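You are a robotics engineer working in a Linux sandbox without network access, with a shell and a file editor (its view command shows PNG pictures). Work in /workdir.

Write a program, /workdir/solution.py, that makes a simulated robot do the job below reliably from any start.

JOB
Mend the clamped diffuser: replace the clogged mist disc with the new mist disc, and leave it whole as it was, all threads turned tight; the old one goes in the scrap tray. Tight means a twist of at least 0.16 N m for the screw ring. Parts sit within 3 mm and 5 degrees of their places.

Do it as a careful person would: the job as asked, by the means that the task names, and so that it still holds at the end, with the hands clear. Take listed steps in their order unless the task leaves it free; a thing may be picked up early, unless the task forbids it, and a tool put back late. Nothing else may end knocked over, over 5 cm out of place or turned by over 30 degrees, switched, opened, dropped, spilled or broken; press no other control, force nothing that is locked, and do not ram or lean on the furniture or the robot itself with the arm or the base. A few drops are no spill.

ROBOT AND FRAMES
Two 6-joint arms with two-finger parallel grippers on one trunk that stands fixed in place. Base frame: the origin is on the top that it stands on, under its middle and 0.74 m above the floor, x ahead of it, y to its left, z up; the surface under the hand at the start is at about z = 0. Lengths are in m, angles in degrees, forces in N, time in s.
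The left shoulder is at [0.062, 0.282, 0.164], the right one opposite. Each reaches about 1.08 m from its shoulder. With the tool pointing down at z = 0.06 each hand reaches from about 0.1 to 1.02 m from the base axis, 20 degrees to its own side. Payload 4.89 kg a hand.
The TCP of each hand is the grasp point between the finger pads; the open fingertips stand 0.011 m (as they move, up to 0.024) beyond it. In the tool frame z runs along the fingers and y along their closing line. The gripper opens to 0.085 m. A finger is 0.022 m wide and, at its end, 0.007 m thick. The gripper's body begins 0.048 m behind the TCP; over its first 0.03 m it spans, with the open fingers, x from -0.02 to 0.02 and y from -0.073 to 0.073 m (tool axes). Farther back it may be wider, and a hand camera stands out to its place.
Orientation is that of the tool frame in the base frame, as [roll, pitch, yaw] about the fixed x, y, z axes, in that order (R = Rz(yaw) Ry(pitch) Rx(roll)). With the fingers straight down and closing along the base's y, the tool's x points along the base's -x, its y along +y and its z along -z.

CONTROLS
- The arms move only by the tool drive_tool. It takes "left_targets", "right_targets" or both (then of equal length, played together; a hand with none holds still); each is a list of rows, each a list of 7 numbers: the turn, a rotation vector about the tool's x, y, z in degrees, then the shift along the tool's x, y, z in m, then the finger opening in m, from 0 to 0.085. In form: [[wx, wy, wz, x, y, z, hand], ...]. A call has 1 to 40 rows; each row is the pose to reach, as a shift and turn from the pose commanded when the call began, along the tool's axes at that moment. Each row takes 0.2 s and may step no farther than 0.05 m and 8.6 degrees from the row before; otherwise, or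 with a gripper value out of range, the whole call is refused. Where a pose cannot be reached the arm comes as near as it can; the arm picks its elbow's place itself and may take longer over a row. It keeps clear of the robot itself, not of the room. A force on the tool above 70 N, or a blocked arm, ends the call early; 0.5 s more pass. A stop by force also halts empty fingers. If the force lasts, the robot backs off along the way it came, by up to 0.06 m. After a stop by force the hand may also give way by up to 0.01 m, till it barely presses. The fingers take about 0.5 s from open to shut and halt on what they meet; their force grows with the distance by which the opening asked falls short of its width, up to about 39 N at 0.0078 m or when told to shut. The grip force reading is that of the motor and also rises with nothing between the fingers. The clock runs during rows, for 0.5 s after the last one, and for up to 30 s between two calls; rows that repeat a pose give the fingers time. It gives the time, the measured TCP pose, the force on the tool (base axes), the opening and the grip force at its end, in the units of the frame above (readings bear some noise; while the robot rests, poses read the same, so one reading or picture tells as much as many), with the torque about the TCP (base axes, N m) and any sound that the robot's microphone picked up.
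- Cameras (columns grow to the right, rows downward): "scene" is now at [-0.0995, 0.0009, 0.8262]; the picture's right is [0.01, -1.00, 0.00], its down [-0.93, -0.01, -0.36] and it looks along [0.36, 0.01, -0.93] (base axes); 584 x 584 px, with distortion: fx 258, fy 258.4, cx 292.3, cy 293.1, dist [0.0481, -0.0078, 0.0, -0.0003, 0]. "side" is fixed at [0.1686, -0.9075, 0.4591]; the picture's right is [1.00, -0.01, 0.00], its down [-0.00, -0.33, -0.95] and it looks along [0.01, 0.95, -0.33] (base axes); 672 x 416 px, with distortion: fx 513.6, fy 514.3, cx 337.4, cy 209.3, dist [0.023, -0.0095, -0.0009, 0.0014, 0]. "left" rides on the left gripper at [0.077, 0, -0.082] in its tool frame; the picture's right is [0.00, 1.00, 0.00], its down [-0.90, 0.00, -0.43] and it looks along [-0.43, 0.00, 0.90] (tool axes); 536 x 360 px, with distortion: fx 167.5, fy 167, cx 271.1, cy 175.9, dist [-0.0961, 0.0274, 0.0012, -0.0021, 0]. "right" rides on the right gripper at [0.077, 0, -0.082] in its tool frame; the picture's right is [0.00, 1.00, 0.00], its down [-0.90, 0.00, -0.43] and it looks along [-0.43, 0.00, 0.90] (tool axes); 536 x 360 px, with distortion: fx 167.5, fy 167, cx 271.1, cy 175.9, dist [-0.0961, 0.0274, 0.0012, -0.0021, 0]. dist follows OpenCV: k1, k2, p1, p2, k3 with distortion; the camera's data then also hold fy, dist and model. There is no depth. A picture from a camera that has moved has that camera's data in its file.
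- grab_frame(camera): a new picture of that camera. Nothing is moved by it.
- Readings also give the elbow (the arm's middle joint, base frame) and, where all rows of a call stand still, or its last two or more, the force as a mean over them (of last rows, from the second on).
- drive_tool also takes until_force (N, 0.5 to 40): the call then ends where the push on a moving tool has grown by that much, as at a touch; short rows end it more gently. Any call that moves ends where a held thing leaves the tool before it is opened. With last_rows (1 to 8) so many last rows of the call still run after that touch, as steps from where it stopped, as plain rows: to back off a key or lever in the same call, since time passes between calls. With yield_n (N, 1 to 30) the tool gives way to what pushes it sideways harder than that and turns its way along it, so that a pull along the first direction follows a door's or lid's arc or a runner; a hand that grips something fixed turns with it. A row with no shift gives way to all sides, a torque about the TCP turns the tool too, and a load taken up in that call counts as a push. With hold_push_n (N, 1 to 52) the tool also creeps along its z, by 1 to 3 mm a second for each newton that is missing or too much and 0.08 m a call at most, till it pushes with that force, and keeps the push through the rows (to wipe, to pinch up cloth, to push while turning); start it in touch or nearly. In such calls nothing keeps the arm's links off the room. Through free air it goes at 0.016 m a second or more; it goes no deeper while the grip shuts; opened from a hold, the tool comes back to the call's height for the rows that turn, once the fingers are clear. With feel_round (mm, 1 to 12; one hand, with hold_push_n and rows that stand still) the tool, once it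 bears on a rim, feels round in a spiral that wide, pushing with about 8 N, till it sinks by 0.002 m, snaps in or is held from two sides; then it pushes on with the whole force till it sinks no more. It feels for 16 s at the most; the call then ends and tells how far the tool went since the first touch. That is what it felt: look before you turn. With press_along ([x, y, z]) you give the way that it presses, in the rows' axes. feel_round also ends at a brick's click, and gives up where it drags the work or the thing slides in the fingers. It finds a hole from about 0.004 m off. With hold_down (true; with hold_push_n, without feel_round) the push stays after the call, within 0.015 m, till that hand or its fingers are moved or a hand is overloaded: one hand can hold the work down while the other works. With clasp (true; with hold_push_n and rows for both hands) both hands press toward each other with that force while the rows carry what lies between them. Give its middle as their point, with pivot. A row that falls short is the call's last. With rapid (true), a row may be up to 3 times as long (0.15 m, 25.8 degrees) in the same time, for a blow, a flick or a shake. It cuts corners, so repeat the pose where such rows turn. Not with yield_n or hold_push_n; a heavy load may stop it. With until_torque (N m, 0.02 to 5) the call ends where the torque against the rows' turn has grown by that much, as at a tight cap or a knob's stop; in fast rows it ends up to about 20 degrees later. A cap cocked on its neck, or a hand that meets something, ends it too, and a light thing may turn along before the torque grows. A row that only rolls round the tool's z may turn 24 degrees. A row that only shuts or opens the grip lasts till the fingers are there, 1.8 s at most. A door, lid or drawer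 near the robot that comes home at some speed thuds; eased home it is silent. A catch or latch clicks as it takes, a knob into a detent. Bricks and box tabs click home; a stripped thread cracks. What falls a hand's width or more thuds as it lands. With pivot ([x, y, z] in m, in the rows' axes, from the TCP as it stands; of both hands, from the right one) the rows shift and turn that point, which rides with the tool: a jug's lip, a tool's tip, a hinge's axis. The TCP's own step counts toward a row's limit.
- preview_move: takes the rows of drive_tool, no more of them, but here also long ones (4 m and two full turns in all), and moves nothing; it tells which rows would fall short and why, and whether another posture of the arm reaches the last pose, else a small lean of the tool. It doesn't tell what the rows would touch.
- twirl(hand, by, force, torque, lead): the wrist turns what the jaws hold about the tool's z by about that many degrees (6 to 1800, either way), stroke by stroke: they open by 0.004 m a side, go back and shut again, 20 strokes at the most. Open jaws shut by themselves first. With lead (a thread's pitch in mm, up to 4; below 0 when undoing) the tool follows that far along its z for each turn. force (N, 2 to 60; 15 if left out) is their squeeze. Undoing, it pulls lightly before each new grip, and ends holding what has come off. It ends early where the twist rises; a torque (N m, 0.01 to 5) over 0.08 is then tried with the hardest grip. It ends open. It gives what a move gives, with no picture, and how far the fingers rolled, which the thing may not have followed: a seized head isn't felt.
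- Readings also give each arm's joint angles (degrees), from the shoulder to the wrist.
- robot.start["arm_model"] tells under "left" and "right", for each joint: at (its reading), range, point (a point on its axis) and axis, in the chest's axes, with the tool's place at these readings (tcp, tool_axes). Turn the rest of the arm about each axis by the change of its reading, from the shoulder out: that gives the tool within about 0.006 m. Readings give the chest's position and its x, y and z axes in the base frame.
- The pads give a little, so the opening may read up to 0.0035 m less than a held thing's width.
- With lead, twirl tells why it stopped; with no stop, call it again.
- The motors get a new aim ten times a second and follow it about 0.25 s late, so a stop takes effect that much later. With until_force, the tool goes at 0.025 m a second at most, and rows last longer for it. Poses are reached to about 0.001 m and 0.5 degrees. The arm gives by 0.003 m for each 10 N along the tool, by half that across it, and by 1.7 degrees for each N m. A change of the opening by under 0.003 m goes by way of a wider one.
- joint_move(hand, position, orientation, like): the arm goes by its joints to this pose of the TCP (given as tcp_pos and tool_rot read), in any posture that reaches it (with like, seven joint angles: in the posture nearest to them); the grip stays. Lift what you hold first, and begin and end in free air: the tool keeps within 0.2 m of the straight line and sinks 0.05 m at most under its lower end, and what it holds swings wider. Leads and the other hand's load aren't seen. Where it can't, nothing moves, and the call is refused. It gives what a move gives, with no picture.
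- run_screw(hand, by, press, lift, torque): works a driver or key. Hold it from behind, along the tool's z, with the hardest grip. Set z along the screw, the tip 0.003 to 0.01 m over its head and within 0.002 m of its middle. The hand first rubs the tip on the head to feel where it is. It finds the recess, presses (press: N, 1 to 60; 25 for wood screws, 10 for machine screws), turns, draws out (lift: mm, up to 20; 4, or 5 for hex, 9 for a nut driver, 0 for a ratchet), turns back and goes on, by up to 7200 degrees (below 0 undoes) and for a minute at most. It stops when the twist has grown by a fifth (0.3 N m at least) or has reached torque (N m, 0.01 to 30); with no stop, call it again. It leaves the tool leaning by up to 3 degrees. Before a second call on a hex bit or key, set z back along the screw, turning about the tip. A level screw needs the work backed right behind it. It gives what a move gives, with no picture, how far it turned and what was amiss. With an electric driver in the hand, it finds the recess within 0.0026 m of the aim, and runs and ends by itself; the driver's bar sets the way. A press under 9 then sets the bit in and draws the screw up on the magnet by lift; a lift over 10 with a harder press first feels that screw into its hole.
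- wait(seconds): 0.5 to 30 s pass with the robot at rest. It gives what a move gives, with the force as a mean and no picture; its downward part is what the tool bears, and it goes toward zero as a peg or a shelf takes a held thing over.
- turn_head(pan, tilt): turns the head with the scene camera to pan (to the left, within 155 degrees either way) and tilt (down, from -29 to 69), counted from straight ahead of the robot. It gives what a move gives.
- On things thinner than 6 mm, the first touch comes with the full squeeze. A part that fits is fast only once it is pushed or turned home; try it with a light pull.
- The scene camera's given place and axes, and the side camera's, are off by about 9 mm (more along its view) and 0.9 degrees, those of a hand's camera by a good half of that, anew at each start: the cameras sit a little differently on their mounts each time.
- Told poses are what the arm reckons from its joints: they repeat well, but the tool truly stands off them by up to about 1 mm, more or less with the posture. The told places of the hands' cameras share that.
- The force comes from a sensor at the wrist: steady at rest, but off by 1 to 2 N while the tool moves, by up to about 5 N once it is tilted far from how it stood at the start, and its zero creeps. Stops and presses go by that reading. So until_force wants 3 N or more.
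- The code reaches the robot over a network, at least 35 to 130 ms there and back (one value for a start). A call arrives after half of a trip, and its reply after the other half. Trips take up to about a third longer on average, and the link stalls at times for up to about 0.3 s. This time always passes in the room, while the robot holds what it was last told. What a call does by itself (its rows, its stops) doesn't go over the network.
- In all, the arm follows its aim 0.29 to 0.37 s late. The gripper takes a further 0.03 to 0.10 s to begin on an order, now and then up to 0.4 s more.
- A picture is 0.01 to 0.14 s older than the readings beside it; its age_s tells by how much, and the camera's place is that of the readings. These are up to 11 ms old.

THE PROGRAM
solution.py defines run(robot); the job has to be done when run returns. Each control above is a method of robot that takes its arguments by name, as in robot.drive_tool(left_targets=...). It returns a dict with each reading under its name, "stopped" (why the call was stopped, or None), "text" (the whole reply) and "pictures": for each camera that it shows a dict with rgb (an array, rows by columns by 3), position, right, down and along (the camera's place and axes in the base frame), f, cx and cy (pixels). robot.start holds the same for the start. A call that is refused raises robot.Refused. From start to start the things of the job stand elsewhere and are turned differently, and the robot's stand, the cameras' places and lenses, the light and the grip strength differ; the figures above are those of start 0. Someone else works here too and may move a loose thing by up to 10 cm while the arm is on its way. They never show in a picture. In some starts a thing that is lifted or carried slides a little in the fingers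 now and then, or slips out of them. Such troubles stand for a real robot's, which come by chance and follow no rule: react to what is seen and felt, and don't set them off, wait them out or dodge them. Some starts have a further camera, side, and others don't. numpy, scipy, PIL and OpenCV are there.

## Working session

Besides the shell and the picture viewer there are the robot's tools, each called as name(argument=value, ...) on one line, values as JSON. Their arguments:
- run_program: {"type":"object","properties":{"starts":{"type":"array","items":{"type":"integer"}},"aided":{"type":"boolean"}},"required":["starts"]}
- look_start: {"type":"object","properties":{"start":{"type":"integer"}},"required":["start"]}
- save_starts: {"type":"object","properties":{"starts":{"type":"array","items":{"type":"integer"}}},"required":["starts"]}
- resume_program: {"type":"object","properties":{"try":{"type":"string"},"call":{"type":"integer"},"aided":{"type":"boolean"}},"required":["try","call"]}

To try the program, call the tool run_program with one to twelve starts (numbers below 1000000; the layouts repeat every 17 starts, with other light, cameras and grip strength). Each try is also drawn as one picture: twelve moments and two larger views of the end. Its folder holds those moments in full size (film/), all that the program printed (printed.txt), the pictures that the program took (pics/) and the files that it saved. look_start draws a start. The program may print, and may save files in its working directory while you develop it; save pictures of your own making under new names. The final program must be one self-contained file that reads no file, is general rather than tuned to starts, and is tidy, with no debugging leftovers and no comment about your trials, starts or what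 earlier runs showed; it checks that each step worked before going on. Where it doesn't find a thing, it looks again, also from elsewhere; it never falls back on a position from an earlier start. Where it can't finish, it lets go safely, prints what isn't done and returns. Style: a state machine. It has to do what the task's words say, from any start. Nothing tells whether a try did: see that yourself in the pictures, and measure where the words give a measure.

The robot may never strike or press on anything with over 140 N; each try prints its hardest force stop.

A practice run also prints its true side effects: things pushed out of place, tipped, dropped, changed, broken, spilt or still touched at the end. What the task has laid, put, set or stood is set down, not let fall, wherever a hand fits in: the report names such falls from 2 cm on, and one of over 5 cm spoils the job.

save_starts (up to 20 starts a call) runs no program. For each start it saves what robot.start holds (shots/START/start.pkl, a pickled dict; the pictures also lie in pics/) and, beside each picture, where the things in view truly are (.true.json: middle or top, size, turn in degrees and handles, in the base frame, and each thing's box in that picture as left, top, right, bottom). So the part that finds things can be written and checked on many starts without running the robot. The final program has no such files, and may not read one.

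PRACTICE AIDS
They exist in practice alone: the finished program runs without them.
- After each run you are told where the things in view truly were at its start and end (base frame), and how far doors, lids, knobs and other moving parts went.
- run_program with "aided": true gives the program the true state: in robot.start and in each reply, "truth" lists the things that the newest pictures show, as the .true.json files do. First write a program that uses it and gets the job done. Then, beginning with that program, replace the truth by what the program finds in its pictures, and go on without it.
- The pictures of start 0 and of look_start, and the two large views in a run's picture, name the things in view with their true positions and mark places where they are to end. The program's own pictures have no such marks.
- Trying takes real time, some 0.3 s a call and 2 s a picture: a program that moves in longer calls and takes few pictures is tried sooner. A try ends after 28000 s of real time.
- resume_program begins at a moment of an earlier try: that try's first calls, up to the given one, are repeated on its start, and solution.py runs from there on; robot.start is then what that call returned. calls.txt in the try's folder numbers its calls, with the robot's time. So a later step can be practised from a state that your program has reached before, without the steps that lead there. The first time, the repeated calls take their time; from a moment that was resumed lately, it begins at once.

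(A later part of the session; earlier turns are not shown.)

```bash
cd /workdir/work; ls; cat build.sh; wc -l p*.py; cat p0_head.py p1_parts.py p2_geom.py
```

```text
a.png
b.png
blk.py
blk2.py
blk3.py
bright.py
build.sh
cal.pkl
cam.py
col.py
col2.py
collect.py
data.py
dev.py
dev_aided.py
devlib.py
dry.py
fall.py
fit0.py
fit1.py
inh.py
inject.py
leaf.png
leaf.py
leaf2.py
leaf3.py
lib.py
loc.py
m2.py
map.py
mast.png
merit.py
msk.py
nr.py
null.py
old_geom.py
p0_head.py
p1_parts.py
p2_geom.py
p3_vision.py
p4_hand.py
p5_job.py
probe1.py
prof.py
rec.py
rec2.py
rm.py
rm2.py
rmap.py
scenes0.png
scenes1.png
scenes2.png
sides0.png
sides1.png
sight.py
sight2.py
sight3.py
slides.py
sv.py
v.png
v015
v019
v2.png
vt.py
zoom.py
cd /workdir/work
if [ "$1" = final ]; then cat p0_head.py p1_parts.py p2_geom.py p3_vision.py p4_hand.py p5_job.py > ../solution.py; else cat p0_head.py p1_parts.py p2_geom.py p3_vision.py p4_hand.py p5_job.py dev.py $1 > ../solution.py; fi
python3 -m py_compile ../solution.py && wc -l ../solution.py
   18 p0_head.py
   84 p1_parts.py
  333 p2_geom.py
  301 p3_vision.py
  126 p4_hand.py
  527 p5_job.py
   16 probe1.py
   15 prof.py
 1420 total
"""Mends the clamped diffuser: the clogged mist disc is replaced with the new one.

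A state machine leads through the job.  All things are found with the hand
cameras, which are calibrated on the diffuser itself.  A hand's pose is
(x, y, z, yaw, lean): the tool points down, is turned by yaw and, where room
is short, leans about its closing line.  Lengths are in m, angles in degrees.
"""
from collections import Counter
from contextlib import suppress
from dataclasses import dataclass, replace
from functools import cache, cached_property

import cv2
import numpy as np
from scipy import ndimage
from scipy.optimize import least_squares
from scipy.spatial.distance import cdist
from scipy.spatial.transform import Rotation


# --------------------------------------------------------------------- parts

@dataclass(frozen=True)
class Circle:
    """A round edge, and how far to both sides of its nearest point it is seen from above and from below."""
    radius: float
    height: float
    above: float = 180.0
    below: float = 0.0

    def points(self):
        """Rows of radius, height, angle from the eye, whether seen from above and from below, whether straight."""
        arc = max(self.above, self.below)
        angles = np.linspace(-arc, arc, int(arc / 180 * (24 + 1000 * self.radius)))
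        return [(self.radius, self.height, a, abs(a) < self.above, abs(a) < self.below, False) for a in angles]


@dataclass(frozen=True)
class Wall:
    """The two straight edges of a cylinder."""
    radius: float
    low: float
    high: float

    def points(self):
        heights = np.arange(self.low + 0.002, self.high - 0.001, 0.003)
        return [(self.radius, height, angle, True, True, True) for angle in (-80, 80) for height in heights]


@dataclass(frozen=True)
class Part:
    """A round part.  Heights count from its foot; seat is the foot's height in the diffuser.

    It is held at its waist, with the TCP at the height grasp.  Of its edges,
    the circles are enough to know it by while it stands upright.
    """
    name: str
    colour: str
    radius: float
    height: float
    seat: float
    waist: float
    grasp: float
    circles: tuple
    other_edges: tuple

    @property
    def edges(self):
        return self.circles + self.other_edges

    @cached_property
    def profile(self):
        """The radii of its circles and their heights above the waist."""
        return np.array([(edge.radius, edge.height - self.waist) for edge in self.edges if isinstance(edge, Circle)]).T

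    @property
    def span(self):
        """How far it reaches from its waist in any direction."""
        return np.hypot(*self.profile).max()

    def depth(self, axes):
        """How far it reaches down from its waist when its top points along axes."""
        radii, heights = self.profile
        return (radii * np.linalg.norm(axes[..., :2], axis=-1, keepdims=True) - heights * axes[..., 2:]).max(-1)


CHIMNEY = Part("chimney", "plain", radius=0.030, height=0.064, seat=0.076, waist=0.016, grasp=0.031,
               circles=(Circle(0.0096, 0.064), Circle(0.0127, 0.064, 180, 70), Circle(0.0295, 0.0315, 130, 70)),
               other_edges=(Circle(0.0295, 0.0, 70, 180), Circle(0.0265, 0.0, 0, 180),
                            Wall(0.0295, 0.0, 0.0315), Wall(0.0127, 0.046, 0.064)))
RING = Part("screw ring", "plain", radius=0.023, height=0.022, seat=0.079, waist=0.011, grasp=0.0285,
            circles=(Circle(0.0087, 0.022), Circle(0.0219, 0.022, 180, 60), Circle(0.0222, 0.0, 60, 180)),
            other_edges=(Circle(0.018, 0.0, 0, 180), Wall(0.0225, 0.0, 0.022)))
OLD_DISC = Part("clogged disc", "brown", radius=0.012, height=0.018, seat=0.080, waist=0.009, grasp=0.0335,
                circles=(Circle(0.0119, 0.018, 180, 70), Circle(0.0112, 0.0, 70, 180)),
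                other_edges=(Wall(0.0117, 0.0, 0.018),))
NEW_DISC = replace(OLD_DISC, name="new disc", colour="blue", circles=(Circle(0.0086, 0.018), *OLD_DISC.circles))
BODY_RADIUS, NECK_TOP = 0.042, 0.087
BODY = (Circle(BODY_RADIUS, 0.0833), Circle(0.0325, 0.0833))
THREAD_PITCH_MM, THREAD_LENGTH = 2, 0.006
TIGHT = 0.28
TRAY_RADIUS, TRAY_FLOOR, TRAY_RIM = 0.064, 0.004, 0.025


# ------------------------------------------------------------ robot and room

UP, LEVEL = np.eye(3)[2], np.eye(3)[:2]
SIGN = {"left": 1, "right": -1}
OTHER = {"left": "right", "right": "left"}
ARM_BASE = {side: np.array([0.06, 0.42 * sign]) for side, sign in SIGN.items()}
SHOULDER_Z, UPPER_ARM, FOREARM = 0.164, 0.425, 0.392
TOOL_OFFSET, WRIST_LENGTH, TOOL_LENGTH = 0.134, 0.1, 0.242
NEAREST, LONGEST_SPAN = 0.258, 0.79
WIDE_OPEN, EYE = 0.085, np.array([0.077, 0.0, -0.082])
TALLEST, TABLE_RIM, HIGH_Z, FAR = 0.29, 0.14, 0.4, 0.36
AMPLE, MAST_GUARD, OWN_GUARD, OTHER_GUARD = 0.025, 0.007, 0.012, 0.021
UPPER_BALLS, LOWER_BALLS, HAND_BALLS = slice(12), slice(12, None), slice(34, None)
CAMERA_BALLS, BULKY_BALLS = slice(40, 42), slice(12, 42)
LEAN_UP, LEAN_DOWN = 50, -40


def level(degrees):
    angle = np.radians(degrees)
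    return np.stack([np.cos(angle), np.sin(angle), 0 * angle], axis=-1)


def unit(vectors):
    return vectors / (np.linalg.norm(vectors, axis=-1, keepdims=True) + 1e-12)


def tool_frame(poses):
    """The tool's axes as columns, for one pose or many."""
    poses = np.asarray(poses, float)
    return Rotation.from_euler("ZY", poses[..., 3:] + [0, 180], degrees=True).as_matrix()


def heading(side, points):
    """The way an arm faces when its last joint is over a point."""
    offset = np.asarray(points)[..., :2] - ARM_BASE[side]
    distance = np.maximum(np.linalg.norm(offset, axis=-1), TOOL_OFFSET)
    return np.degrees(np.arctan2(offset[..., 1], offset[..., 0]) + SIGN[side] * np.arcsin(TOOL_OFFSET / distance))


def upright(side, point, wrist=0.0):
    """The pose at a point with the tool straight down, turned by wrist against the arm."""
    return np.r_[point, heading(side, point) + wrist, 0.0]


def resting_pose(side, outward):
    """A pose high above the table, with the arm turned away from the middle."""
    facing = SIGN[side] * outward
    offset = 0.45 * level(facing) + TOOL_OFFSET * level(facing - SIGN[side] * 90)
    return np.r_[ARM_BASE[side] + offset[:2], HIGH_Z, facing, 0.0]


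def shifted(pose, shift):
    return pose + np.r_[shift, 0.0, 0.0]


def wrapped(degrees):
    return (degrees + 180) % 360 - 180


@dataclass(frozen=True)
class Place:
    """How a part rests: as if stood at foot and then tipped about its waist by tilt, towards yaw if that is given."""
    foot: np.ndarray
    tilt: float = 0.0
    yaw: float = None

    @classmethod
    def of(cls, part, waist, axis):
        foot, tilt = waist - part.waist * UP, np.degrees(np.arccos(axis[2]))
        if abs(tilt - 90) > 83:
            return cls(foot, 180.0 * (tilt > 90))
        return cls(foot, tilt, np.degrees(np.arctan2(axis[1], axis[0])))

    @classmethod
    def lying(cls, part, floor, tilt):
        return cls(floor + (part.depth(cls(floor, tilt).axis) - part.waist) * UP, tilt)

    @property
    def axis(self):
        return -tool_frame([0, 0, 0, self.yaw or 0, self.tilt])[:, 2]

    @property
    def on_table(self):
        return self.foot[2] < 0.06

    def swivel(self, yaw):
        """Zero if a hand at this yaw closes across the part's axis; a quarter turn if it takes it by its ends."""
        turn = 0 if self.yaw is None else wrapped(self.yaw - yaw)
        return 90 * np.sign(turn) * (45 < abs(turn) < 135)

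    def skew(self, yaw, lean):
        """The angle between the part and a hand that takes it."""
        opposite = self.yaw is not None and abs(wrapped(yaw - self.yaw)) > 90
        return 90 if self.swivel(yaw) else wrapped((-self.tilt if opposite else self.tilt) - lean)

    def regrasps(self, yaw, lean):
        """How often a hand that takes the part has to set it down before it holds it straight."""
        skew = self.skew(yaw, lean)
        return (abs(skew) > 3) + abs(best_rest(skew)[0]) / 90 + abs(self.swivel(yaw)) / 180


def grasp_pose(part, place, yaw, lean=0.0):
    """The pose that holds a part; askew, the fingers reach past its axis and keep off the end that it stands on."""
    skew = np.radians(place.skew(yaw, lean))
    held = place.foot + part.waist * UP + bool(place.swivel(yaw)) * (part.height / 2 - part.waist) * place.axis
    deeper = 0.004 * abs(np.sin(skew)) * np.array([np.sin(2 * skew), 0, np.cos(2 * skew)])
    return np.r_[held - tool_frame([0, 0, 0, yaw, lean]) @ ((part.grasp - part.waist) * UP + deeper), yaw, lean]


def best_rest(skew):
    """The tilt nearest to upright at which a part held at skew can be set down, and the hand's lean for it."""
    return next((tilt, wrapped(tilt - skew)) for tilt in (0, 90, -90, 180)
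                if LEAN_DOWN - 3 <= wrapped(tilt - skew) <= LEAN_UP + 3)


def hover_pose(part, grasp, gap=0.045):
    """The pose, back along the fingers from a grasp, from which the part is looked at."""
    return shifted(grasp, (part.grasp - part.height - gap) * tool_frame(grasp)[:, 2])


def subdivide(side, corners, step):
    """Poses on arcs round the arm's base from corner to corner, the first corner left out."""
    poses = []
    for a, b in zip(corners, corners[1:]):
        ends = [complex(*(pose[:2] - ARM_BASE[side])) for pose in (a, b)]
        radii, angles = np.abs(ends), np.angle(ends)
        length = np.linalg.norm([radii.max() * np.ptp(angles), np.ptp(radii), b[2] - a[2]])
        count = int(np.ceil(max(length / step, np.linalg.norm(b[3:] - a[3:]) / 8.0) - 1e-6))
        for t in np.linspace(0, 1, count + 1)[1:]:
            offset = (radii @ [1 - t, t]) * np.exp(1j * (angles @ [1 - t, t]))
            poses.append(np.r_[ARM_BASE[side] + [offset.real, offset.imag], a[2:] + t * (b[2:] - a[2:])])
    return np.array(poses or corners[-1:])


def arm_balls(side, poses, opening, load=None):
    """Balls that cover an arm and its load: centres (poses, balls, 3), radii, and which poses it can take."""
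    poses = np.atleast_2d(poses)
    tcp = poses[:, :3]
    x, y, z = np.moveaxis(tool_frame(poses), -1, 0)
    last_joint = tcp - TOOL_LENGTH * z
    facing = heading(side, last_joint)
    ahead, inward = level(facing), level(facing - 90 * SIGN[side])
    onward = SIGN[side] * np.cross(inward, z)
    onward /= np.linalg.norm(onward, axis=1, keepdims=True)
    shoulder = np.r_[ARM_BASE[side], SHOULDER_Z] + 0 * tcp
    wrist = last_joint - WRIST_LENGTH * onward - TOOL_OFFSET * inward
    out, rise = ((wrist - shoulder) * ahead).sum(1), wrist[:, 2] - SHOULDER_Z
    span = np.hypot(out, rise)
    slant = np.arctan2(out, rise) - np.arccos(np.clip(
        (UPPER_ARM ** 2 + span ** 2 - FOREARM ** 2) / (2 * UPPER_ARM * span), -1, 1))
    elbow = shoulder + UPPER_ARM * (np.sin(slant)[:, None] * ahead + np.cos(slant)[:, None] * UP)
    links = [
        (shoulder + 0.06 * inward, shoulder + 0.155 * inward, 0.066, 3),
        (shoulder + 0.138 * inward, elbow + 0.138 * inward, 0.056, 9),
        (elbow + 0.155 * inward, elbow, 0.064, 4),
        (elbow, wrist, 0.044, 9),
        (wrist - 0.015 * inward, wrist + TOOL_OFFSET * inward, 0.045, 5),
        (wrist + TOOL_OFFSET * inward - 0.02 * onward, last_joint, 0.045, 4),
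        (tcp - 0.26 * z, tcp - 0.085 * z, 0.042, 6),
    ]
    balls = [(a + t * (b - a), radius) for a, b, radius, count in links for t in np.linspace(0, 1, count)]
    balls += [(tcp + 0.085 * x - 0.098 * z, 0.026), (tcp - 0.034 * x - 0.075 * z, 0.026)]
    tip = 0.024 - 0.013 * (opening / WIDE_OPEN) ** 3
    for way in (-y, y):
        finger = tcp + way * opening / 2
        balls += [(finger + 0.002 * way + (tip - 0.011) * z, 0.011),
                  (finger + 0.006 * way - 0.008 * z, 0.012),
                  (finger + 0.010 * way - 0.030 * z, 0.016),
                  (tcp + (0.034 + opening / 4) * way - 0.062 * z, 0.02)]
    if load:
        balls.append((tcp + (load.grasp - 0.7 * load.radius) * z, 1.2 * load.radius))
    distance = np.linalg.norm(last_joint[:, :2] - ARM_BASE[side], axis=1)
    possible = ((distance >= NEAREST) & (span <= LONGEST_SPAN) & (np.abs(facing) < 160)
                & (np.abs(poses[:, 3] - facing) < 162))
    return np.stack([centre for centre, _ in balls], axis=1), np.array([r for _, r in balls]), possible


def post_distance(points, x, y, radius, top):
    """Signed distance from an upright cylinder that stands on the table."""
    aside = np.hypot(points[..., 0] - x, points[..., 1] - y) - radius
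    above = points[..., 2] - top
    return np.hypot(np.maximum(aside, 0), np.maximum(above, 0)) + np.minimum(np.maximum(aside, above), 0)


def mast_distance(points):
    """Distance from the robot's camera mast: its foot, its bracket, its pole and its head."""
    foot = post_distance(points, 0.0, 0.0, 0.05, 0.08)
    beyond = np.abs(points - [-0.02, 0.0, 0.1]) - [0.096, 0.029, 0.017]
    bracket = np.linalg.norm(np.maximum(beyond, 0), axis=-1) + np.minimum(beyond.max(-1), 0)
    root, way = np.array([-0.003, 0.0, 0.115]), np.array([-0.218, 0.0, 0.976])
    along = np.clip((points - root) @ way, 0, 0.7)
    pole = np.linalg.norm(points - root - along[..., None] * way, axis=-1) - 0.021
    head = np.linalg.norm(points - [-0.15, 0.0, 0.8], axis=-1) - 0.12
    return np.minimum.reduce([foot, bracket, pole, head])


class Room:
    """What stands in the arms' way: the robot, the job's things (posts) and other clutter."""

    CELL = 0.01
    CORNER = np.array([-0.5, -0.8, 0.0])
    SHAPE = (120, 160, 34)

    def __init__(self):
        self.points = self.CORNER + self.CELL * np.moveaxis(np.indices(self.SHAPE), 0, -1)
        self.empty = np.zeros(self.SHAPE, bool)
        self.covered = np.zeros(self.SHAPE[:2], bool)
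        self.posts = {}
        self.arms = {}
        self.clutter = np.ones(self.SHAPE)
        self.bare = np.zeros(self.SHAPE[:2])
        self.mapped = np.zeros(self.SHAPE[:2], bool)

    def carve(self, view):
        """Notes what a new view shows: all is empty through which it sees the table."""
        table = ndimage.binary_erosion(view.table).astype(np.float32)
        ground = self.points[:, :, 0]
        self.empty[~self.empty] = sample(table, view.project(self.points[~self.empty])) > 0.5
        self.covered |= (sample(1 - table, view.project(ground)) > 0.5) & ~view.hidden_by_arms(ground)

    def map_clutter(self):
        """Takes for clutter what covers the table but is not known, and for a rim what lies beyond its far edges."""
        bare = self.empty[:, :, 0]
        patches, _ = ndimage.label(ndimage.binary_opening(bare, iterations=2))
        seen = (patches == 1 + np.argmax(np.bincount(patches.ravel(), minlength=2)[1:])).astype(np.uint8)
        top = cv2.fillConvexPoly(seen, cv2.convexHull(cv2.findNonZero(seen)), 1) > 0
        posts = [(0.0, 0.0, 0.05, 1.0), *[(*base, 0.08, 1.0) for base in ARM_BASE.values()], *self.posts.values()]
        known = np.minimum.reduce([post_distance(self.points[:, :, 0], *post) for post in posts]) < 0.035
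        footprint = ndimage.binary_opening(top & self.covered & ~bare & ~known, iterations=2)
        heights = np.minimum(np.cumprod(~self.empty, axis=2).sum(2) * self.CELL, TALLEST) * footprint
        beyond = ~top & (post_distance(self.points[:, :, 0], *self.posts["body"]) > FAR)
        heights = ndimage.maximum_filter(np.maximum(heights, TABLE_RIM * beyond), size=7) * ~known
        filled = (self.points[..., 2] < heights[..., None] - 1e-6) & ~self.empty
        if filled.any():
            self.clutter = self.CELL * (ndimage.distance_transform_edt(~filled) - 0.5)
        self.bare = self.CELL * ndimage.distance_transform_edt(bare)
        self.mapped = top & ndimage.binary_fill_holes(ndimage.binary_dilation(seen, iterations=3) | known)

    def sightings(self, views, part):
        """The points on the table and on the diffuser where the views show a part's colour, the likeliest first."""
        ground = self.points[:, :, 0]
        away = post_distance(ground, *self.posts["body"])
        raised = away < 0
        floors = ground + np.where(raised, OLD_DISC.seat, 0.0)[..., None] * UP
        points = floors + (part.depth(UP) + 0.005) * UP
        free = self.mapped & (self.distance(points, ignore=("tray", "clamp")) > 0)
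        points, votes, voters = points[free], np.zeros(free.shape), np.ones(free.shape)
        for view in views:
            alike = sample(view.likeness(part), view.project(points), outside=np.nan)
            seen = ~np.isnan(alike) & self.in_sight(view.position, points) & ~view.hidden_by_arms(points)
            votes[free] += np.where(seen, alike, 0)
            voters[free] += seen
        trust = np.select([raised, self.bare > 0], [0.55, 1.0], 0.25 if part.colour == "plain" else 1.0)
        scores = ndimage.gaussian_filter(np.maximum(votes / voters, 0) * trust, 0.45 * part.radius / self.CELL)
        peaks = free & (scores > 0.04) & (scores == ndimage.maximum_filter(scores, size=7))
        return floors[peaks][np.argsort(-scores[peaks] / (1 + (away[peaks] / 0.3) ** 2))]

    def in_sight(self, eyes, points):
        """Which points have nothing solid between them and the eyes."""
        way = points + unit(eyes - points) * np.arange(0.03, 0.3, 0.015)[:, None, None]
        return ~((self.distance(way, ignore=("tray", "clamp")) < 0) & (way[..., 2] < eyes[..., 2])).any(0)

    def distance(self, points, ignore=()):
        """Distance of points from all that stands on the table."""
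        cells = np.moveaxis((points - self.CORNER) / self.CELL, -1, 0)
        found = [mast_distance(points) - MAST_GUARD, ndimage.map_coordinates(self.clutter, cells, order=1, cval=1.0)]
        found += [post_distance(points, *post) for name, post in self.posts.items() if name not in ignore]
        return np.minimum.reduce(found)

    def clearance(self, side, poses, opening, load=None, ignore=(), other_pose=None):
        """For each pose, the gap between the arm and the nearest obstacle."""
        other = OTHER[side]
        centres, radii, possible = arm_balls(side, poses, opening, load)
        theirs, their_radii, _ = arm_balls(other, self.arms[other] if other_pose is None else other_pose, WIDE_OPEN)
        to_arm = np.minimum.reduce([
            (cdist(centres.reshape(-1, 3), theirs[0]) - their_radii).min(1).reshape(centres.shape[:2]),
            post_distance(centres, *ARM_BASE[other], 0.076, 0.1),
            post_distance(centres, *ARM_BASE[other], 0.064, 0.24)]) - radii
        hand, upper = centres[:, HAND_BALLS], centres[:, UPPER_BALLS]
        to_self = np.minimum((np.linalg.norm(hand[:, :, None] - upper[:, None], axis=-1) - radii[UPPER_BALLS]).min(2),
                             post_distance(hand, *ARM_BASE[side], 0.076, 0.1)) - radii[HAND_BALLS]
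        to_things = self.distance(centres[:, LOWER_BALLS], ignore) - radii[LOWER_BALLS]
        to_table = centres[:, BULKY_BALLS, 2] - radii[BULKY_BALLS]
        gaps = np.c_[to_things, to_table, to_arm - OTHER_GUARD, to_self - OWN_GUARD].min(1)
        return np.where(possible, gaps, -1.0)

    def route(self, side, start, goal, opening, load=None):
        """The corners of a low, short and clear way from start to goal (up, across, down), or None."""
        ends = sorted([start[2], goal[2]])
        heights = [ends[1], *[z for z in (0.11, 0.14, 0.17, 0.21, 0.27, 0.33, HIGH_Z) if z > ends[0]], ends[0]]
        at_ends = self.clearance(side, [start, goal], opening, load)
        needed, wanted = np.clip(at_ends.min() - 0.003, -0.05, 0.004), np.clip(at_ends.min(), 0.012, AMPLE)
        if at_ends[1] < needed:
            return None
        detours = [np.array([x, y]) for x in (0.14, 0.22, 0.30, 0.40) for y in np.arange(-0.3, 0.31, 0.1)]
        best_cost, best = np.inf, None
        for via in [None] + detours:
            for z in heights:
                corners = [start, *[np.r_[end[:2], max(z, end[2]), end[3:]] for end in (start, goal)], goal]
                if via is not None:
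                    before, after = np.linalg.norm(via - start[:2]), np.linalg.norm(via - goal[:2])
                    corners.insert(2, np.r_[via, z, (after * start[3:] + before * goal[3:]) / (before + after + 1e-9)])
                legs = np.diff(np.array(corners)[:, :3], axis=0)
                cost = np.linalg.norm(legs[:, :2], axis=1).sum() + np.abs(legs[:, 2]).sum() + 0.02 * (via is not None)
                if cost >= best_cost - 0.002:
                    continue
                gaps = self.clearance(side, subdivide(side, corners, 0.015), opening, load)
                cost += 0.5 * (np.maximum(1 - gaps / wanted, 0) ** 2).sum()
                if cost < best_cost and gaps.min() > needed:
                    best_cost, best = cost, corners[1:]
        return best or self.winding_route(side, start, goal, opening, load, needed)

    def winding_route(self, side, start, goal, opening, load, needed):
        """Corners found by growing random trees of clear moves from start and from goal until they meet, or None."""
        def clear(path, corner):
            gaps = self.clearance(side, subdivide(side, [path[-1], corner], 0.015), opening, load)
            return bool(gaps.min() > (needed if len(path) == 1 else 0.004))

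        random, scale = np.random.default_rng(0), np.array([0.06, 0.06, 0.06, 40, 16])
        bounds = [-1, -1, min(start[2], goal[2]) + 0.04, -360, LEAN_DOWN], [1, 1, HIGH_Z + 0.05, 360, LEAN_UP]
        trees = [[start]], [[goal]]
        for tree in trees * 600:
            corner = np.clip(tree[random.integers(len(tree))][-1] + scale * random.normal(size=5), *bounds)
            if self.clearance(side, corner, opening, load)[0] > 0.008:
                paths = [min(paths, key=lambda path: np.linalg.norm((path[-1] - corner) / scale)) for paths in trees]
                joined = [clear(path, corner) for path in paths]
                if all(joined):
                    return [*paths[0][1:], corner, *reversed(paths[1])]
                if any(joined):
                    trees[joined[1]].append([*paths[joined[1]], corner])
        return None
```

```bash
cd /workdir/work; cat p3_vision.py
```

```text
# -------------------------------------------------------------------- vision

def sample(image, pixels, outside=0.0):
    """An image's values at pixels (..., 2), interpolated."""
    flat = np.clip(pixels, -9, 9999).reshape(-1, 2).astype(np.float32)
    grid = np.resize(flat, (len(flat) // 1024 + 1, 1024, 2))
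    values = cv2.remap(image, grid, None, cv2.INTER_LINEAR, borderValue=(outside,) * 4)
    return values.reshape(-1, *image.shape[2:])[:len(flat)].reshape(pixels.shape[:-1] + image.shape[2:])


def across_to(ways):
    """Directions in a picture, turned by a right angle."""
    return ways[..., ::-1] * [-1, 1]


@cache
def edge_points(edges):
    """The columns of the points of all edges."""
    return np.array([point for edge in edges for point in edge.points()]).T


class Camera:
    """What is learnt about a hand's camera: its colour cast and the error of its mount."""

    def __init__(self):
        self.table_colour = None
        self.mount = np.zeros(6)

    def learn_table(self, views):
        """Takes the commonest colour on the ground before the robot for the table's."""
        ground = np.stack(np.meshgrid(np.arange(-0.05, 0.3, 0.005), np.arange(-0.35, 0.35, 0.005), [0.0]), -1)
        colours = np.concatenate([sample(cv2.GaussianBlur(view.rgb, (0, 0), 1), view.project(ground)).reshape(-1, 3)
                                  for view in views])
        colours = colours[colours[:, 1] > 45] + 6
        self.table_colour = np.median(colours / colours[:, 1:2], axis=0)


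class View:
    """One picture of a hand's camera, with colours told against the table's colour."""

    def __init__(self, picture, camera, arms):
        self.camera, self.arms = camera, dict(arms)
        self.rgb = picture["rgb"].astype(np.float32)
        self.told_position = np.array(picture["position"], float)
        self.told_axes = Rotation.from_matrix([picture[axis] for axis in ("right", "down", "along")]).as_matrix()
        self.focal = np.array([picture["f"], picture.get("fy", picture["f"])])
        self.centre = np.array([picture["cx"], picture["cy"]])
        self.distortion = np.array(picture.get("dist", np.zeros(5)), float)
        self.blurred = {}

    @property
    def position(self):
        return self.told_position + self.camera.mount[:3] @ self.told_axes

    @property
    def axes(self):
        return Rotation.from_rotvec(self.camera.mount[3:]).as_matrix() @ self.told_axes

    def project(self, points):
        """Pixels of points (..., 3); points out of sight get pixels far outside."""
        local = (points - self.position) @ self.axes.T
        depth = np.maximum(local[..., 2], 1e-3)
        x, y = local[..., 0] / depth, local[..., 1] / depth
        k1, k2, p1, p2, k3 = self.distortion
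        r2 = np.minimum(x * x + y * y, 4.0)
        radial = 1 + r2 * (k1 + r2 * (k2 + r2 * k3))
        bent = np.stack([x * radial + 2 * p1 * x * y + p2 * (r2 + 2 * x * x),
                         y * radial + 2 * p2 * x * y + p1 * (r2 + 2 * y * y)], axis=-1)
        return np.where((r2 < 4.0)[..., None], bent * self.focal + self.centre, -99.0)

    def at_height(self, pixels, z):
        """The points (x, y) at height z that pixels show."""
        lens = np.array([[self.focal[0], 0, self.centre[0]], [0, self.focal[1], self.centre[1]], [0, 0, 1]])
        plain = cv2.undistortPoints(pixels.reshape(-1, 1, 2).astype(float), lens, self.distortion)[:, 0]
        rays = np.c_[plain, np.ones(len(plain))] @ self.axes
        return self.position[:2] + rays[:, :2] * (self.position[2] - z) / np.maximum(-rays[:, 2:], 1e-3)

    def hidden_by_arms(self, points):
        """Which of the points (..., 3) have an arm in their line of sight."""
        rays, hidden = unit(points - self.position), False
        for side, pose in self.arms.items():
            centres, radii, _ = arm_balls(side, pose, WIDE_OPEN)
            base = [[*ARM_BASE[side], z] for z in (0.02, 0.1, 0.17)]
            centres = np.r_[np.delete(centres[0], CAMERA_BALLS, axis=0), base] - self.position
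            radii = np.r_[np.delete(radii, CAMERA_BALLS), [0.076] * 3] + 0.015
            along = np.maximum(rays @ centres.T, 0)
            hidden |= ((centres ** 2).sum(1) - along ** 2 < radii ** 2).any(-1)
        return hidden

    @cached_property
    def balanced(self):
        gain = self.camera.table_colour.mean() / self.camera.table_colour
        return cv2.GaussianBlur(self.rgb * gain.astype(np.float32), (0, 0), 0.7)

    @cached_property
    def tint(self):
        """Brightness, and how much redder and bluer than the table each pixel is."""
        smooth = cv2.GaussianBlur(self.balanced, (0, 0), 0.7)
        red, green, blue = np.log(np.moveaxis(smooth, -1, 0) + 6)
        return smooth.mean(-1), red - green, blue - green

    @cached_property
    def table(self):
        light, red, blue = self.tint
        return (np.abs(red + blue + 0.08) < 0.17) & (np.abs(red - blue) < 0.1) & (light > 42)

    def coloured(self, colour):
        """The pixels that have a colour."""
        light, red, blue = self.tint
        usual = np.median(light[self.table]) if self.table.any() else 128
        return {"white": (np.abs(red - blue) < 0.12) & (red + blue > 0.14) & (light > 1.2 * usual),
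                "plain": (np.abs(red - blue) < 0.2) & (red + blue > 0.1) & (light > 0.25 * usual),
                "blue": (blue - red > 0.17) & (light > 25),
                "brown": (red - blue > 0.35) & (blue < -0.15) & (light > 25),
                "red": (red > 0.55) & (blue > -0.15)}[colour]

    def likeness(self, part):
        """An image that is 1 where the part's colour is seen and -1 where the table is."""
        return cv2.GaussianBlur(self.coloured(part.colour).astype(np.float32) - self.table, (0, 0), 1.0)

    def patches(self, colour, radius, height):
        """Where patches of a colour and size lie on the table: rows of (x, y, weight)."""
        mask = cv2.morphologyEx(self.coloured(colour).astype(np.uint8), cv2.MORPH_CLOSE, np.ones((3, 3), np.uint8))
        angles = np.radians(np.arange(0, 360, 10))
        around = np.c_[np.cos(angles), np.sin(angles)] * (1.7 * radius + 0.35 * height + 0.008)
        table, found = self.table.astype(np.float32), []
        for contour in cv2.findContours(mask, cv2.RETR_EXTERNAL, cv2.CHAIN_APPROX_SIMPLE)[0]:
            hull = cv2.convexHull(contour)
            if cv2.contourArea(hull) < 12:
                continue
            patch = cv2.moments(self.at_height(hull, height).astype(np.float32) * 1000)
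            size = np.sqrt(patch["m00"] / np.pi) / 1000 / radius
            if 0.6 < size < 1.7:
                middle = np.array([patch["m10"], patch["m01"]]) / patch["m00"] / 1000
                alone = sample(table, self.project((middle + around) @ LEVEL)).mean()
                if alone > 0.3:
                    found.append([*middle, alone * min(size, 1.0) ** 2])
        return np.reshape(found, (-1, 3))

    def colours(self, blur):
        """Brightness and two colour differences: the channels in which edges are sought."""
        if blur not in self.blurred:
            mix = np.array([[1 / 3, 1 / 3, 1 / 3], [0.8, 0.0, -0.8], [0.6, -1.2, 0.6]], np.float32)
            self.blurred[blur] = ndimage.gaussian_filter(self.balanced @ mix.T, (blur, blur, 0))
        return self.blurred[blur]

    def outline(self, edges, feet, axes):
        """Pixels, normals and weights along the edges of a thing, for one or many feet and axes."""
        radii, heights, angles, above, below, straight = edge_points(edges)
        feet, axes = np.broadcast_arrays(feet, axes)
        sight = self.position - feet
        aside = unit(np.cross(axes, sight))
        frames = np.stack([np.cross(aside, axes), aside, axes], axis=-2)
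        points = feet[..., None, :] + (radii[:, None] * level(angles) + heights[:, None] * UP) @ frames
        tangents = np.where(straight[:, None], UP, level(angles + 90)) @ frames
        pixels = self.project(points)
        along = self.project(points + 1e-4 * tangents) - pixels
        lengths = np.linalg.norm(along, axis=-1) + 1e-9
        shown = np.where((sight * axes).sum(-1, keepdims=True) > heights, above, below)
        return pixels, across_to(along) / lengths[..., None], shown * lengths / lengths.max(-1, keepdims=True)

    def contrast(self, pixels, ways, blur=0):
        """How much the colour changes across pixels in the given directions."""
        colours, step = self.colours(blur), (0.75 + blur) * ways
        return np.linalg.norm(sample(colours, pixels + step) - sample(colours, pixels - step), axis=-1)

    def support(self, pixels, normals, blur=0):
        """How well the picture's edges agree with each point of an outline."""
        across, along = (self.contrast(pixels, ways, blur) for ways in (normals, across_to(normals)))
        return np.sqrt(across + 2) - np.sqrt(along + 2)

    def nearest_edges(self, pixels, normals, reach):
        """The edge points within reach (pixels) of an outline, and how clear each is (0 to 1)."""
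        steps = np.arange(-reach, reach + 0.01, 0.25)
        trail = pixels[:, None] + normals[:, None] * steps[:, None]
        contrast = ndimage.gaussian_filter(self.contrast(trail, normals[:, None]), (0.6, 1.2), mode="nearest")
        rows, best = np.arange(len(pixels)), contrast.argmax(1)
        peak = np.clip(best, 1, len(steps) - 2)
        before, top, after = (contrast[rows, peak + k] for k in (-1, 0, 1))
        shift = steps[peak] + 0.125 * np.clip((before - after) / (before - 2 * top + after - 1e-9), -2, 2)
        found = pixels + normals * shift[:, None]
        return found, (best == peak) * np.clip((top - self.contrast(found, across_to(normals))) / 12, 0, 1)

    def agreement(self, edges, foot, axis=UP):
        """The share of a thing's outline that lies on clear edges."""
        pixels, normals, weights = self.outline(edges, foot, axis)
        found, clear = self.nearest_edges(pixels, normals, 1.25)
        return np.average((np.linalg.norm(found - pixels, axis=1) < 0.7) * np.minimum(2 * clear, 1), weights=weights)

    def faces_right(self, waist, axis):
        """Above zero if the end of the new disc that is in sight fits its axis: only its top has a metal middle."""
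        facing = unit(self.position - waist) @ axis
        middle = waist + np.sign(facing) * NEW_DISC.waist * axis
        rim = middle + 0.0105 * unit(np.cross(axis, level(np.arange(0, 360, 15)) + 0.01 * UP))
        blue = sample(self.coloured(NEW_DISC.colour).astype(np.float32), self.project(np.r_[[middle], rim]))
        return facing ** 3 * (blue[1:].mean() - 2 * blue[0])


def fit_edges(views, edges, place_of, spread, reaches=(2.0, 1.5, 1.25)):
    """Numbers, near zero within spread, for which a thing's foot and axis, place_of(numbers), suit the pictures."""
    def outlines(numbers):
        place = place_of(numbers)
        return [view.outline(edges, *place) for view in views]

    def misfit(numbers):
        return np.concatenate([((points - pixels) * normals).sum(1)
                               for points, (pixels, normals, _) in zip(found, outlines(numbers))])

    spread = np.array(spread, float)
    numbers = np.zeros(len(spread))
    for reach in reaches:
        drawn = outlines(numbers)
        found, clear = zip(*[view.nearest_edges(*outline[:2], reach) for view, outline in zip(views, drawn)])
        weights = np.concatenate(clear) * np.concatenate([shown for _, _, shown in drawn])
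        numbers = least_squares(lambda x: np.r_[misfit(x) * weights, x / spread], numbers,
                                loss="soft_l1", f_scale=0.3, x_scale=spread).x
    return numbers


def locate(views, edges, foot, ways, extents, axis=UP):
    """The foot of a thing, sought from foot within extents along ways, and how well it fits."""
    ways = np.array(ways, float)
    step = 0.006 * min(np.linalg.norm(view.position - foot - edges[0].height * axis) for view in views)
    offsets = np.stack(np.meshgrid(*[step * np.arange(-(e // step), e // step + 1) for e in extents]), -1)
    feet = foot + offsets.reshape(-1, len(ways)) @ ways
    scores = 0
    for view in views:
        pixels, normals, weights = view.outline(edges, feet, axis)
        scores += np.average(view.support(pixels, normals), weights=weights, axis=-1)
    best = feet[np.argmax(scores)]
    foot = best + fit_edges(views, edges, lambda x: (best + x @ ways, axis), extents) @ ways
    return foot, np.mean([view.agreement(edges, foot, axis) for view in views])


def recognise(views, part, floor):
    """Finds a part that rests anyhow near a point of its floor: its place, and how well it fits two of the views.

    The best of many random guesses are improved side by side, by ever smaller changes in ever sharper pictures.
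    """
    random = np.random.default_rng(0)
    likeness = [view.likeness(part) for view in views]
    waists = floor + random.uniform(-1, 1, (3000, 1, 3)) * (part.radius + 0.012) + part.span * UP
    axes = unit(random.normal(size=waists.shape))
    for blur, scatter, kept in ((3, 0.0, 60), (2, 4.0, 50), (1, 3.0, 40), (1, 2.0, 40), (1, 1.5, 30),
                                (0, 1.2, 30), (0, 1.0, 20), (0, 0.7, 20), (0, 0.4, 20)):
        changes = scatter * random.normal(size=(2, len(axes), 1 + 1500 // len(axes), 3))
        changes[:, :, 0] = 0
        waists, axes = waists + 0.0006 * changes[0], unit(axes + 0.06 * changes[1])
        lowest = waists[..., 2] - part.depth(axes) - floor[2]
        waists[..., 2] += np.clip(lowest, -0.001 - 0.05 * floor[2], 0.005 + 0.05 * floor[2]) - lowest
        scores = 0
        for view, alike in zip(views, likeness):
            pixels, normals, weights = view.outline(part.edges, waists - part.waist * axes, axes)
            scores += np.average(view.support(pixels, normals, blur) + 0.4 * blur * sample(alike, pixels), -1, weights)
        best = np.argsort(-scores.max(1))[:kept]
        waists, axes = (guesses[best, scores[best].argmax(1), None] for guesses in (waists, axes))
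    waist, axis = max(zip(waists[:, 0], axes[:, 0]), key=lambda guess: sum(
        view.agreement(part.edges, guess[0] - part.waist * guess[1], guess[1]) for view in views))
    if (part is OLD_DISC and axis[2] < 0
            or part is NEW_DISC and sum(view.faces_right(waist, axis) for view in views) < 0):
        axis = -axis

    def place_of(numbers):
        turned = unit(axis + numbers[3:])
        return waist + numbers[:3] - part.waist * turned, turned

    foot, top = place_of(fit_edges(views, part.edges, place_of, [0.002] * 3 + [0.1] * 3))
    fits = sorted(view.agreement(part.edges, foot, top) for view in views)
    return Place.of(part, foot + part.waist * top, top), fits[-2]


def calibrate(views, guess):
    """Learns a camera's mount from views all round the diffuser; gives its foot and the fit."""
    camera = views[0].camera
    camera.mount = np.zeros(6)
    seen = [locate([view], BODY, guess, [*LEVEL, 3 * view.axes[2]], (0.018, 0.018, 0.006))[0] for view in views]
    system = np.concatenate([np.c_[LEVEL.T, -view.axes.T] for view in views])
    first = least_squares(lambda x: system @ x - np.ravel(seen), np.r_[guess[:2], 0, 0, 0],
                          loss="soft_l1", f_scale=0.001, x_scale=0.001).x

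    def place_of(numbers):
        camera.mount = np.r_[first[2:], 0, 0, 0] + numbers[2:]
        return (first[:2] + numbers[:2]) @ LEVEL, UP

    foot, _ = place_of(fit_edges(views, BODY, place_of, [0.005] * 5 + [0.008] * 3, (3.0, 2.0, 1.5, 1.25, 1.25)))
    return foot, np.mean([view.agreement(BODY, foot) for view in views])


def likely_places(views, colour, radius, height):
    """The places where the views show a thing, the best attested first."""
    left = np.concatenate([view.patches(colour, radius, height) for view in views])
    places = []
    while len(left):
        near = cdist(left[:, :2], left[:, :2]) < 0.025 + 0.4 * radius
        group = near[np.argmax(near @ left[:, 2])]
        if left[group, 2].sum() > 0.45:
            places.append(np.average(left[group, :2], axis=0, weights=left[group, 2] ** 2) @ LEVEL)
        left = left[~group]
    return places
```

```bash
cd /workdir/work; cat p4_hand.py
```

```text
# --------------------------------------------------------------------- hands

SQUEEZE, SLACK = 0.0075, 0.018
TOUCH = 6.0
SURE, SEEN, RECOGNISED, GLIMPSED = 0.7, 0.48, 0.43, 0.33


class Trouble(Exception):
    """A step did not work."""


class Lost(Exception):
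    """A part is nowhere to be found."""


class Hand:
    """One arm with its gripper and camera; every move starts from the measured pose."""

    def __init__(self, robot, side, room):
        self.robot, self.side, self.room = robot, side, room
        self.camera = Camera()
        self.opening = WIDE_OPEN
        self.outward = None
        self.diffuser = None
        self.load = None
        self.hold = None
        self.girth = self.skew = self.swivel = 0.0
        self.unreached = []
        self.note(robot.start)

    def note(self, reply):
        """Takes over a reply's readings and notices if the load has gone."""
        self.stopped = reply.get("stopped") or ""
        self.position = np.array(reply[f"{self.side}_tcp_pos"], float)
        self.frame = Rotation.from_euler("xyz", reply[f"{self.side}_tool_rot"], degrees=True).as_matrix()
        self.width = reply[f"{self.side}_opening"]
        joints = reply[f"{self.side}_joint angles"]
        yaw = np.degrees(np.arctan2(-self.frame[0, 1], self.frame[1, 1]))
        yaw += 360 * round((SIGN[self.side] * (joints[6] - joints[0]) - yaw) / 360)
        self.pose = np.r_[self.position, yaw, np.degrees(np.arcsin(self.frame[2, 0]))]
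        self.room.arms[self.side] = self.pose
        if self.load and not self.grips:
            lost, self.load = self.load, None
            raise Trouble(f"the {lost.name} slipped out of the fingers")

    @property
    def grips(self):
        return abs(self.width - self.girth) < 0.004

    @property
    def load_foot(self):
        return self.position + self.frame @ self.hold - self.load.waist * UP

    def drive(self, rows, **options):
        rows = [[*map(float, row), float(self.opening)] for row in rows]
        self.note(self.robot.drive_tool(**{f"{self.side}_targets": rows}, **options))

    def grip(self, opening):
        if opening != self.opening:
            self.opening = opening
            self.drive(np.zeros((1, 6)))

    def follow(self, corners, step=0.035, **options):
        """Moves through the corners and comes to rest; tells whether it got there."""
        poses, self.outward = subdivide(self.side, [self.pose, *corners], step), None
        while len(poses):
            within = np.cumprod(np.linalg.norm(poses[:38, 3:] - self.pose[3:], axis=1) < 160).sum()
            piece, poses = poses[:within], poses[within:]
            turns = Rotation.from_matrix(self.frame.T @ tool_frame(piece)).as_rotvec(degrees=True)
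            rows = np.c_[turns, (piece[:, :3] - self.position) @ self.frame]
            self.drive([*rows, rows[-1], rows[-1]], **options)
            if self.stopped or np.linalg.norm(piece[-1, :3] - self.position) > 0.008:
                return False
        return True

    def travel(self, goal):
        corners = self.room.route(self.side, self.pose, goal, max(self.opening, self.width), self.load)
        if corners is None or not self.follow(corners, 0.035 if self.load else 0.044):
            self.unreached.append(goal)
            raise Trouble(f"the {self.side} arm found no way through")

    def rise(self, z):
        if self.position[2] < z - 0.002:
            self.follow([shifted(self.pose, (z - self.position[2]) * UP)], 0.015)

    def rest(self, outward):
        if self.outward != outward:
            self.travel(resting_pose(self.side, outward))
            self.outward = outward

    def lower(self, depth):
        """Goes down by at most depth until it surely bears on something; tells whether it does."""
        goal = shifted(self.pose, -depth * UP)
        for _ in range(4):
            before = self.position[2]
            if self.follow([goal], 0.002, until_force=TOUCH):
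                return False
            if before - self.position[2] < 0.0008:
                break
        return True

    def twirl(self, degrees, **options):
        """Turns the ring along its thread until the twirl has a reason to stop."""
        self.note(self.robot.twirl(hand=self.side, by=degrees, force=25,
                                   lead=int(np.sign(degrees)) * THREAD_PITCH_MM, **options))
        self.opening = min(self.width, WIDE_OPEN)

    def look(self):
        return View(self.robot.grab_frame(camera=self.side)["pictures"][self.side], self.camera, self.room.arms)

    def see(self, part, place, extent, least=SEEN):
        """The place of a part that rests as at place and within extent of it, or None."""
        view, tipping = self.look(), part.waist * (UP - place.axis)
        edges = part.edges if place.tilt else part.circles
        foot, quality = locate([view], edges, place.foot + tipping, LEVEL, (extent, extent), place.axis)
        inverted = part is NEW_DISC and view.faces_right(foot + part.waist * place.axis, place.axis) < -0.3
        return replace(place, foot=foot - tipping) if quality > least and not inverted else None

    def watch_load(self):
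        """Measures how an upright load has slid in the fingers."""
        ways = [UP, self.frame[:, 1]]
        foot, quality = locate([self.look()], self.load.circles, self.load_foot, ways, (0.009, 0.002))
        if quality > GLIMPSED:
            self.hold = self.hold + (foot - self.load_foot) @ self.frame
```

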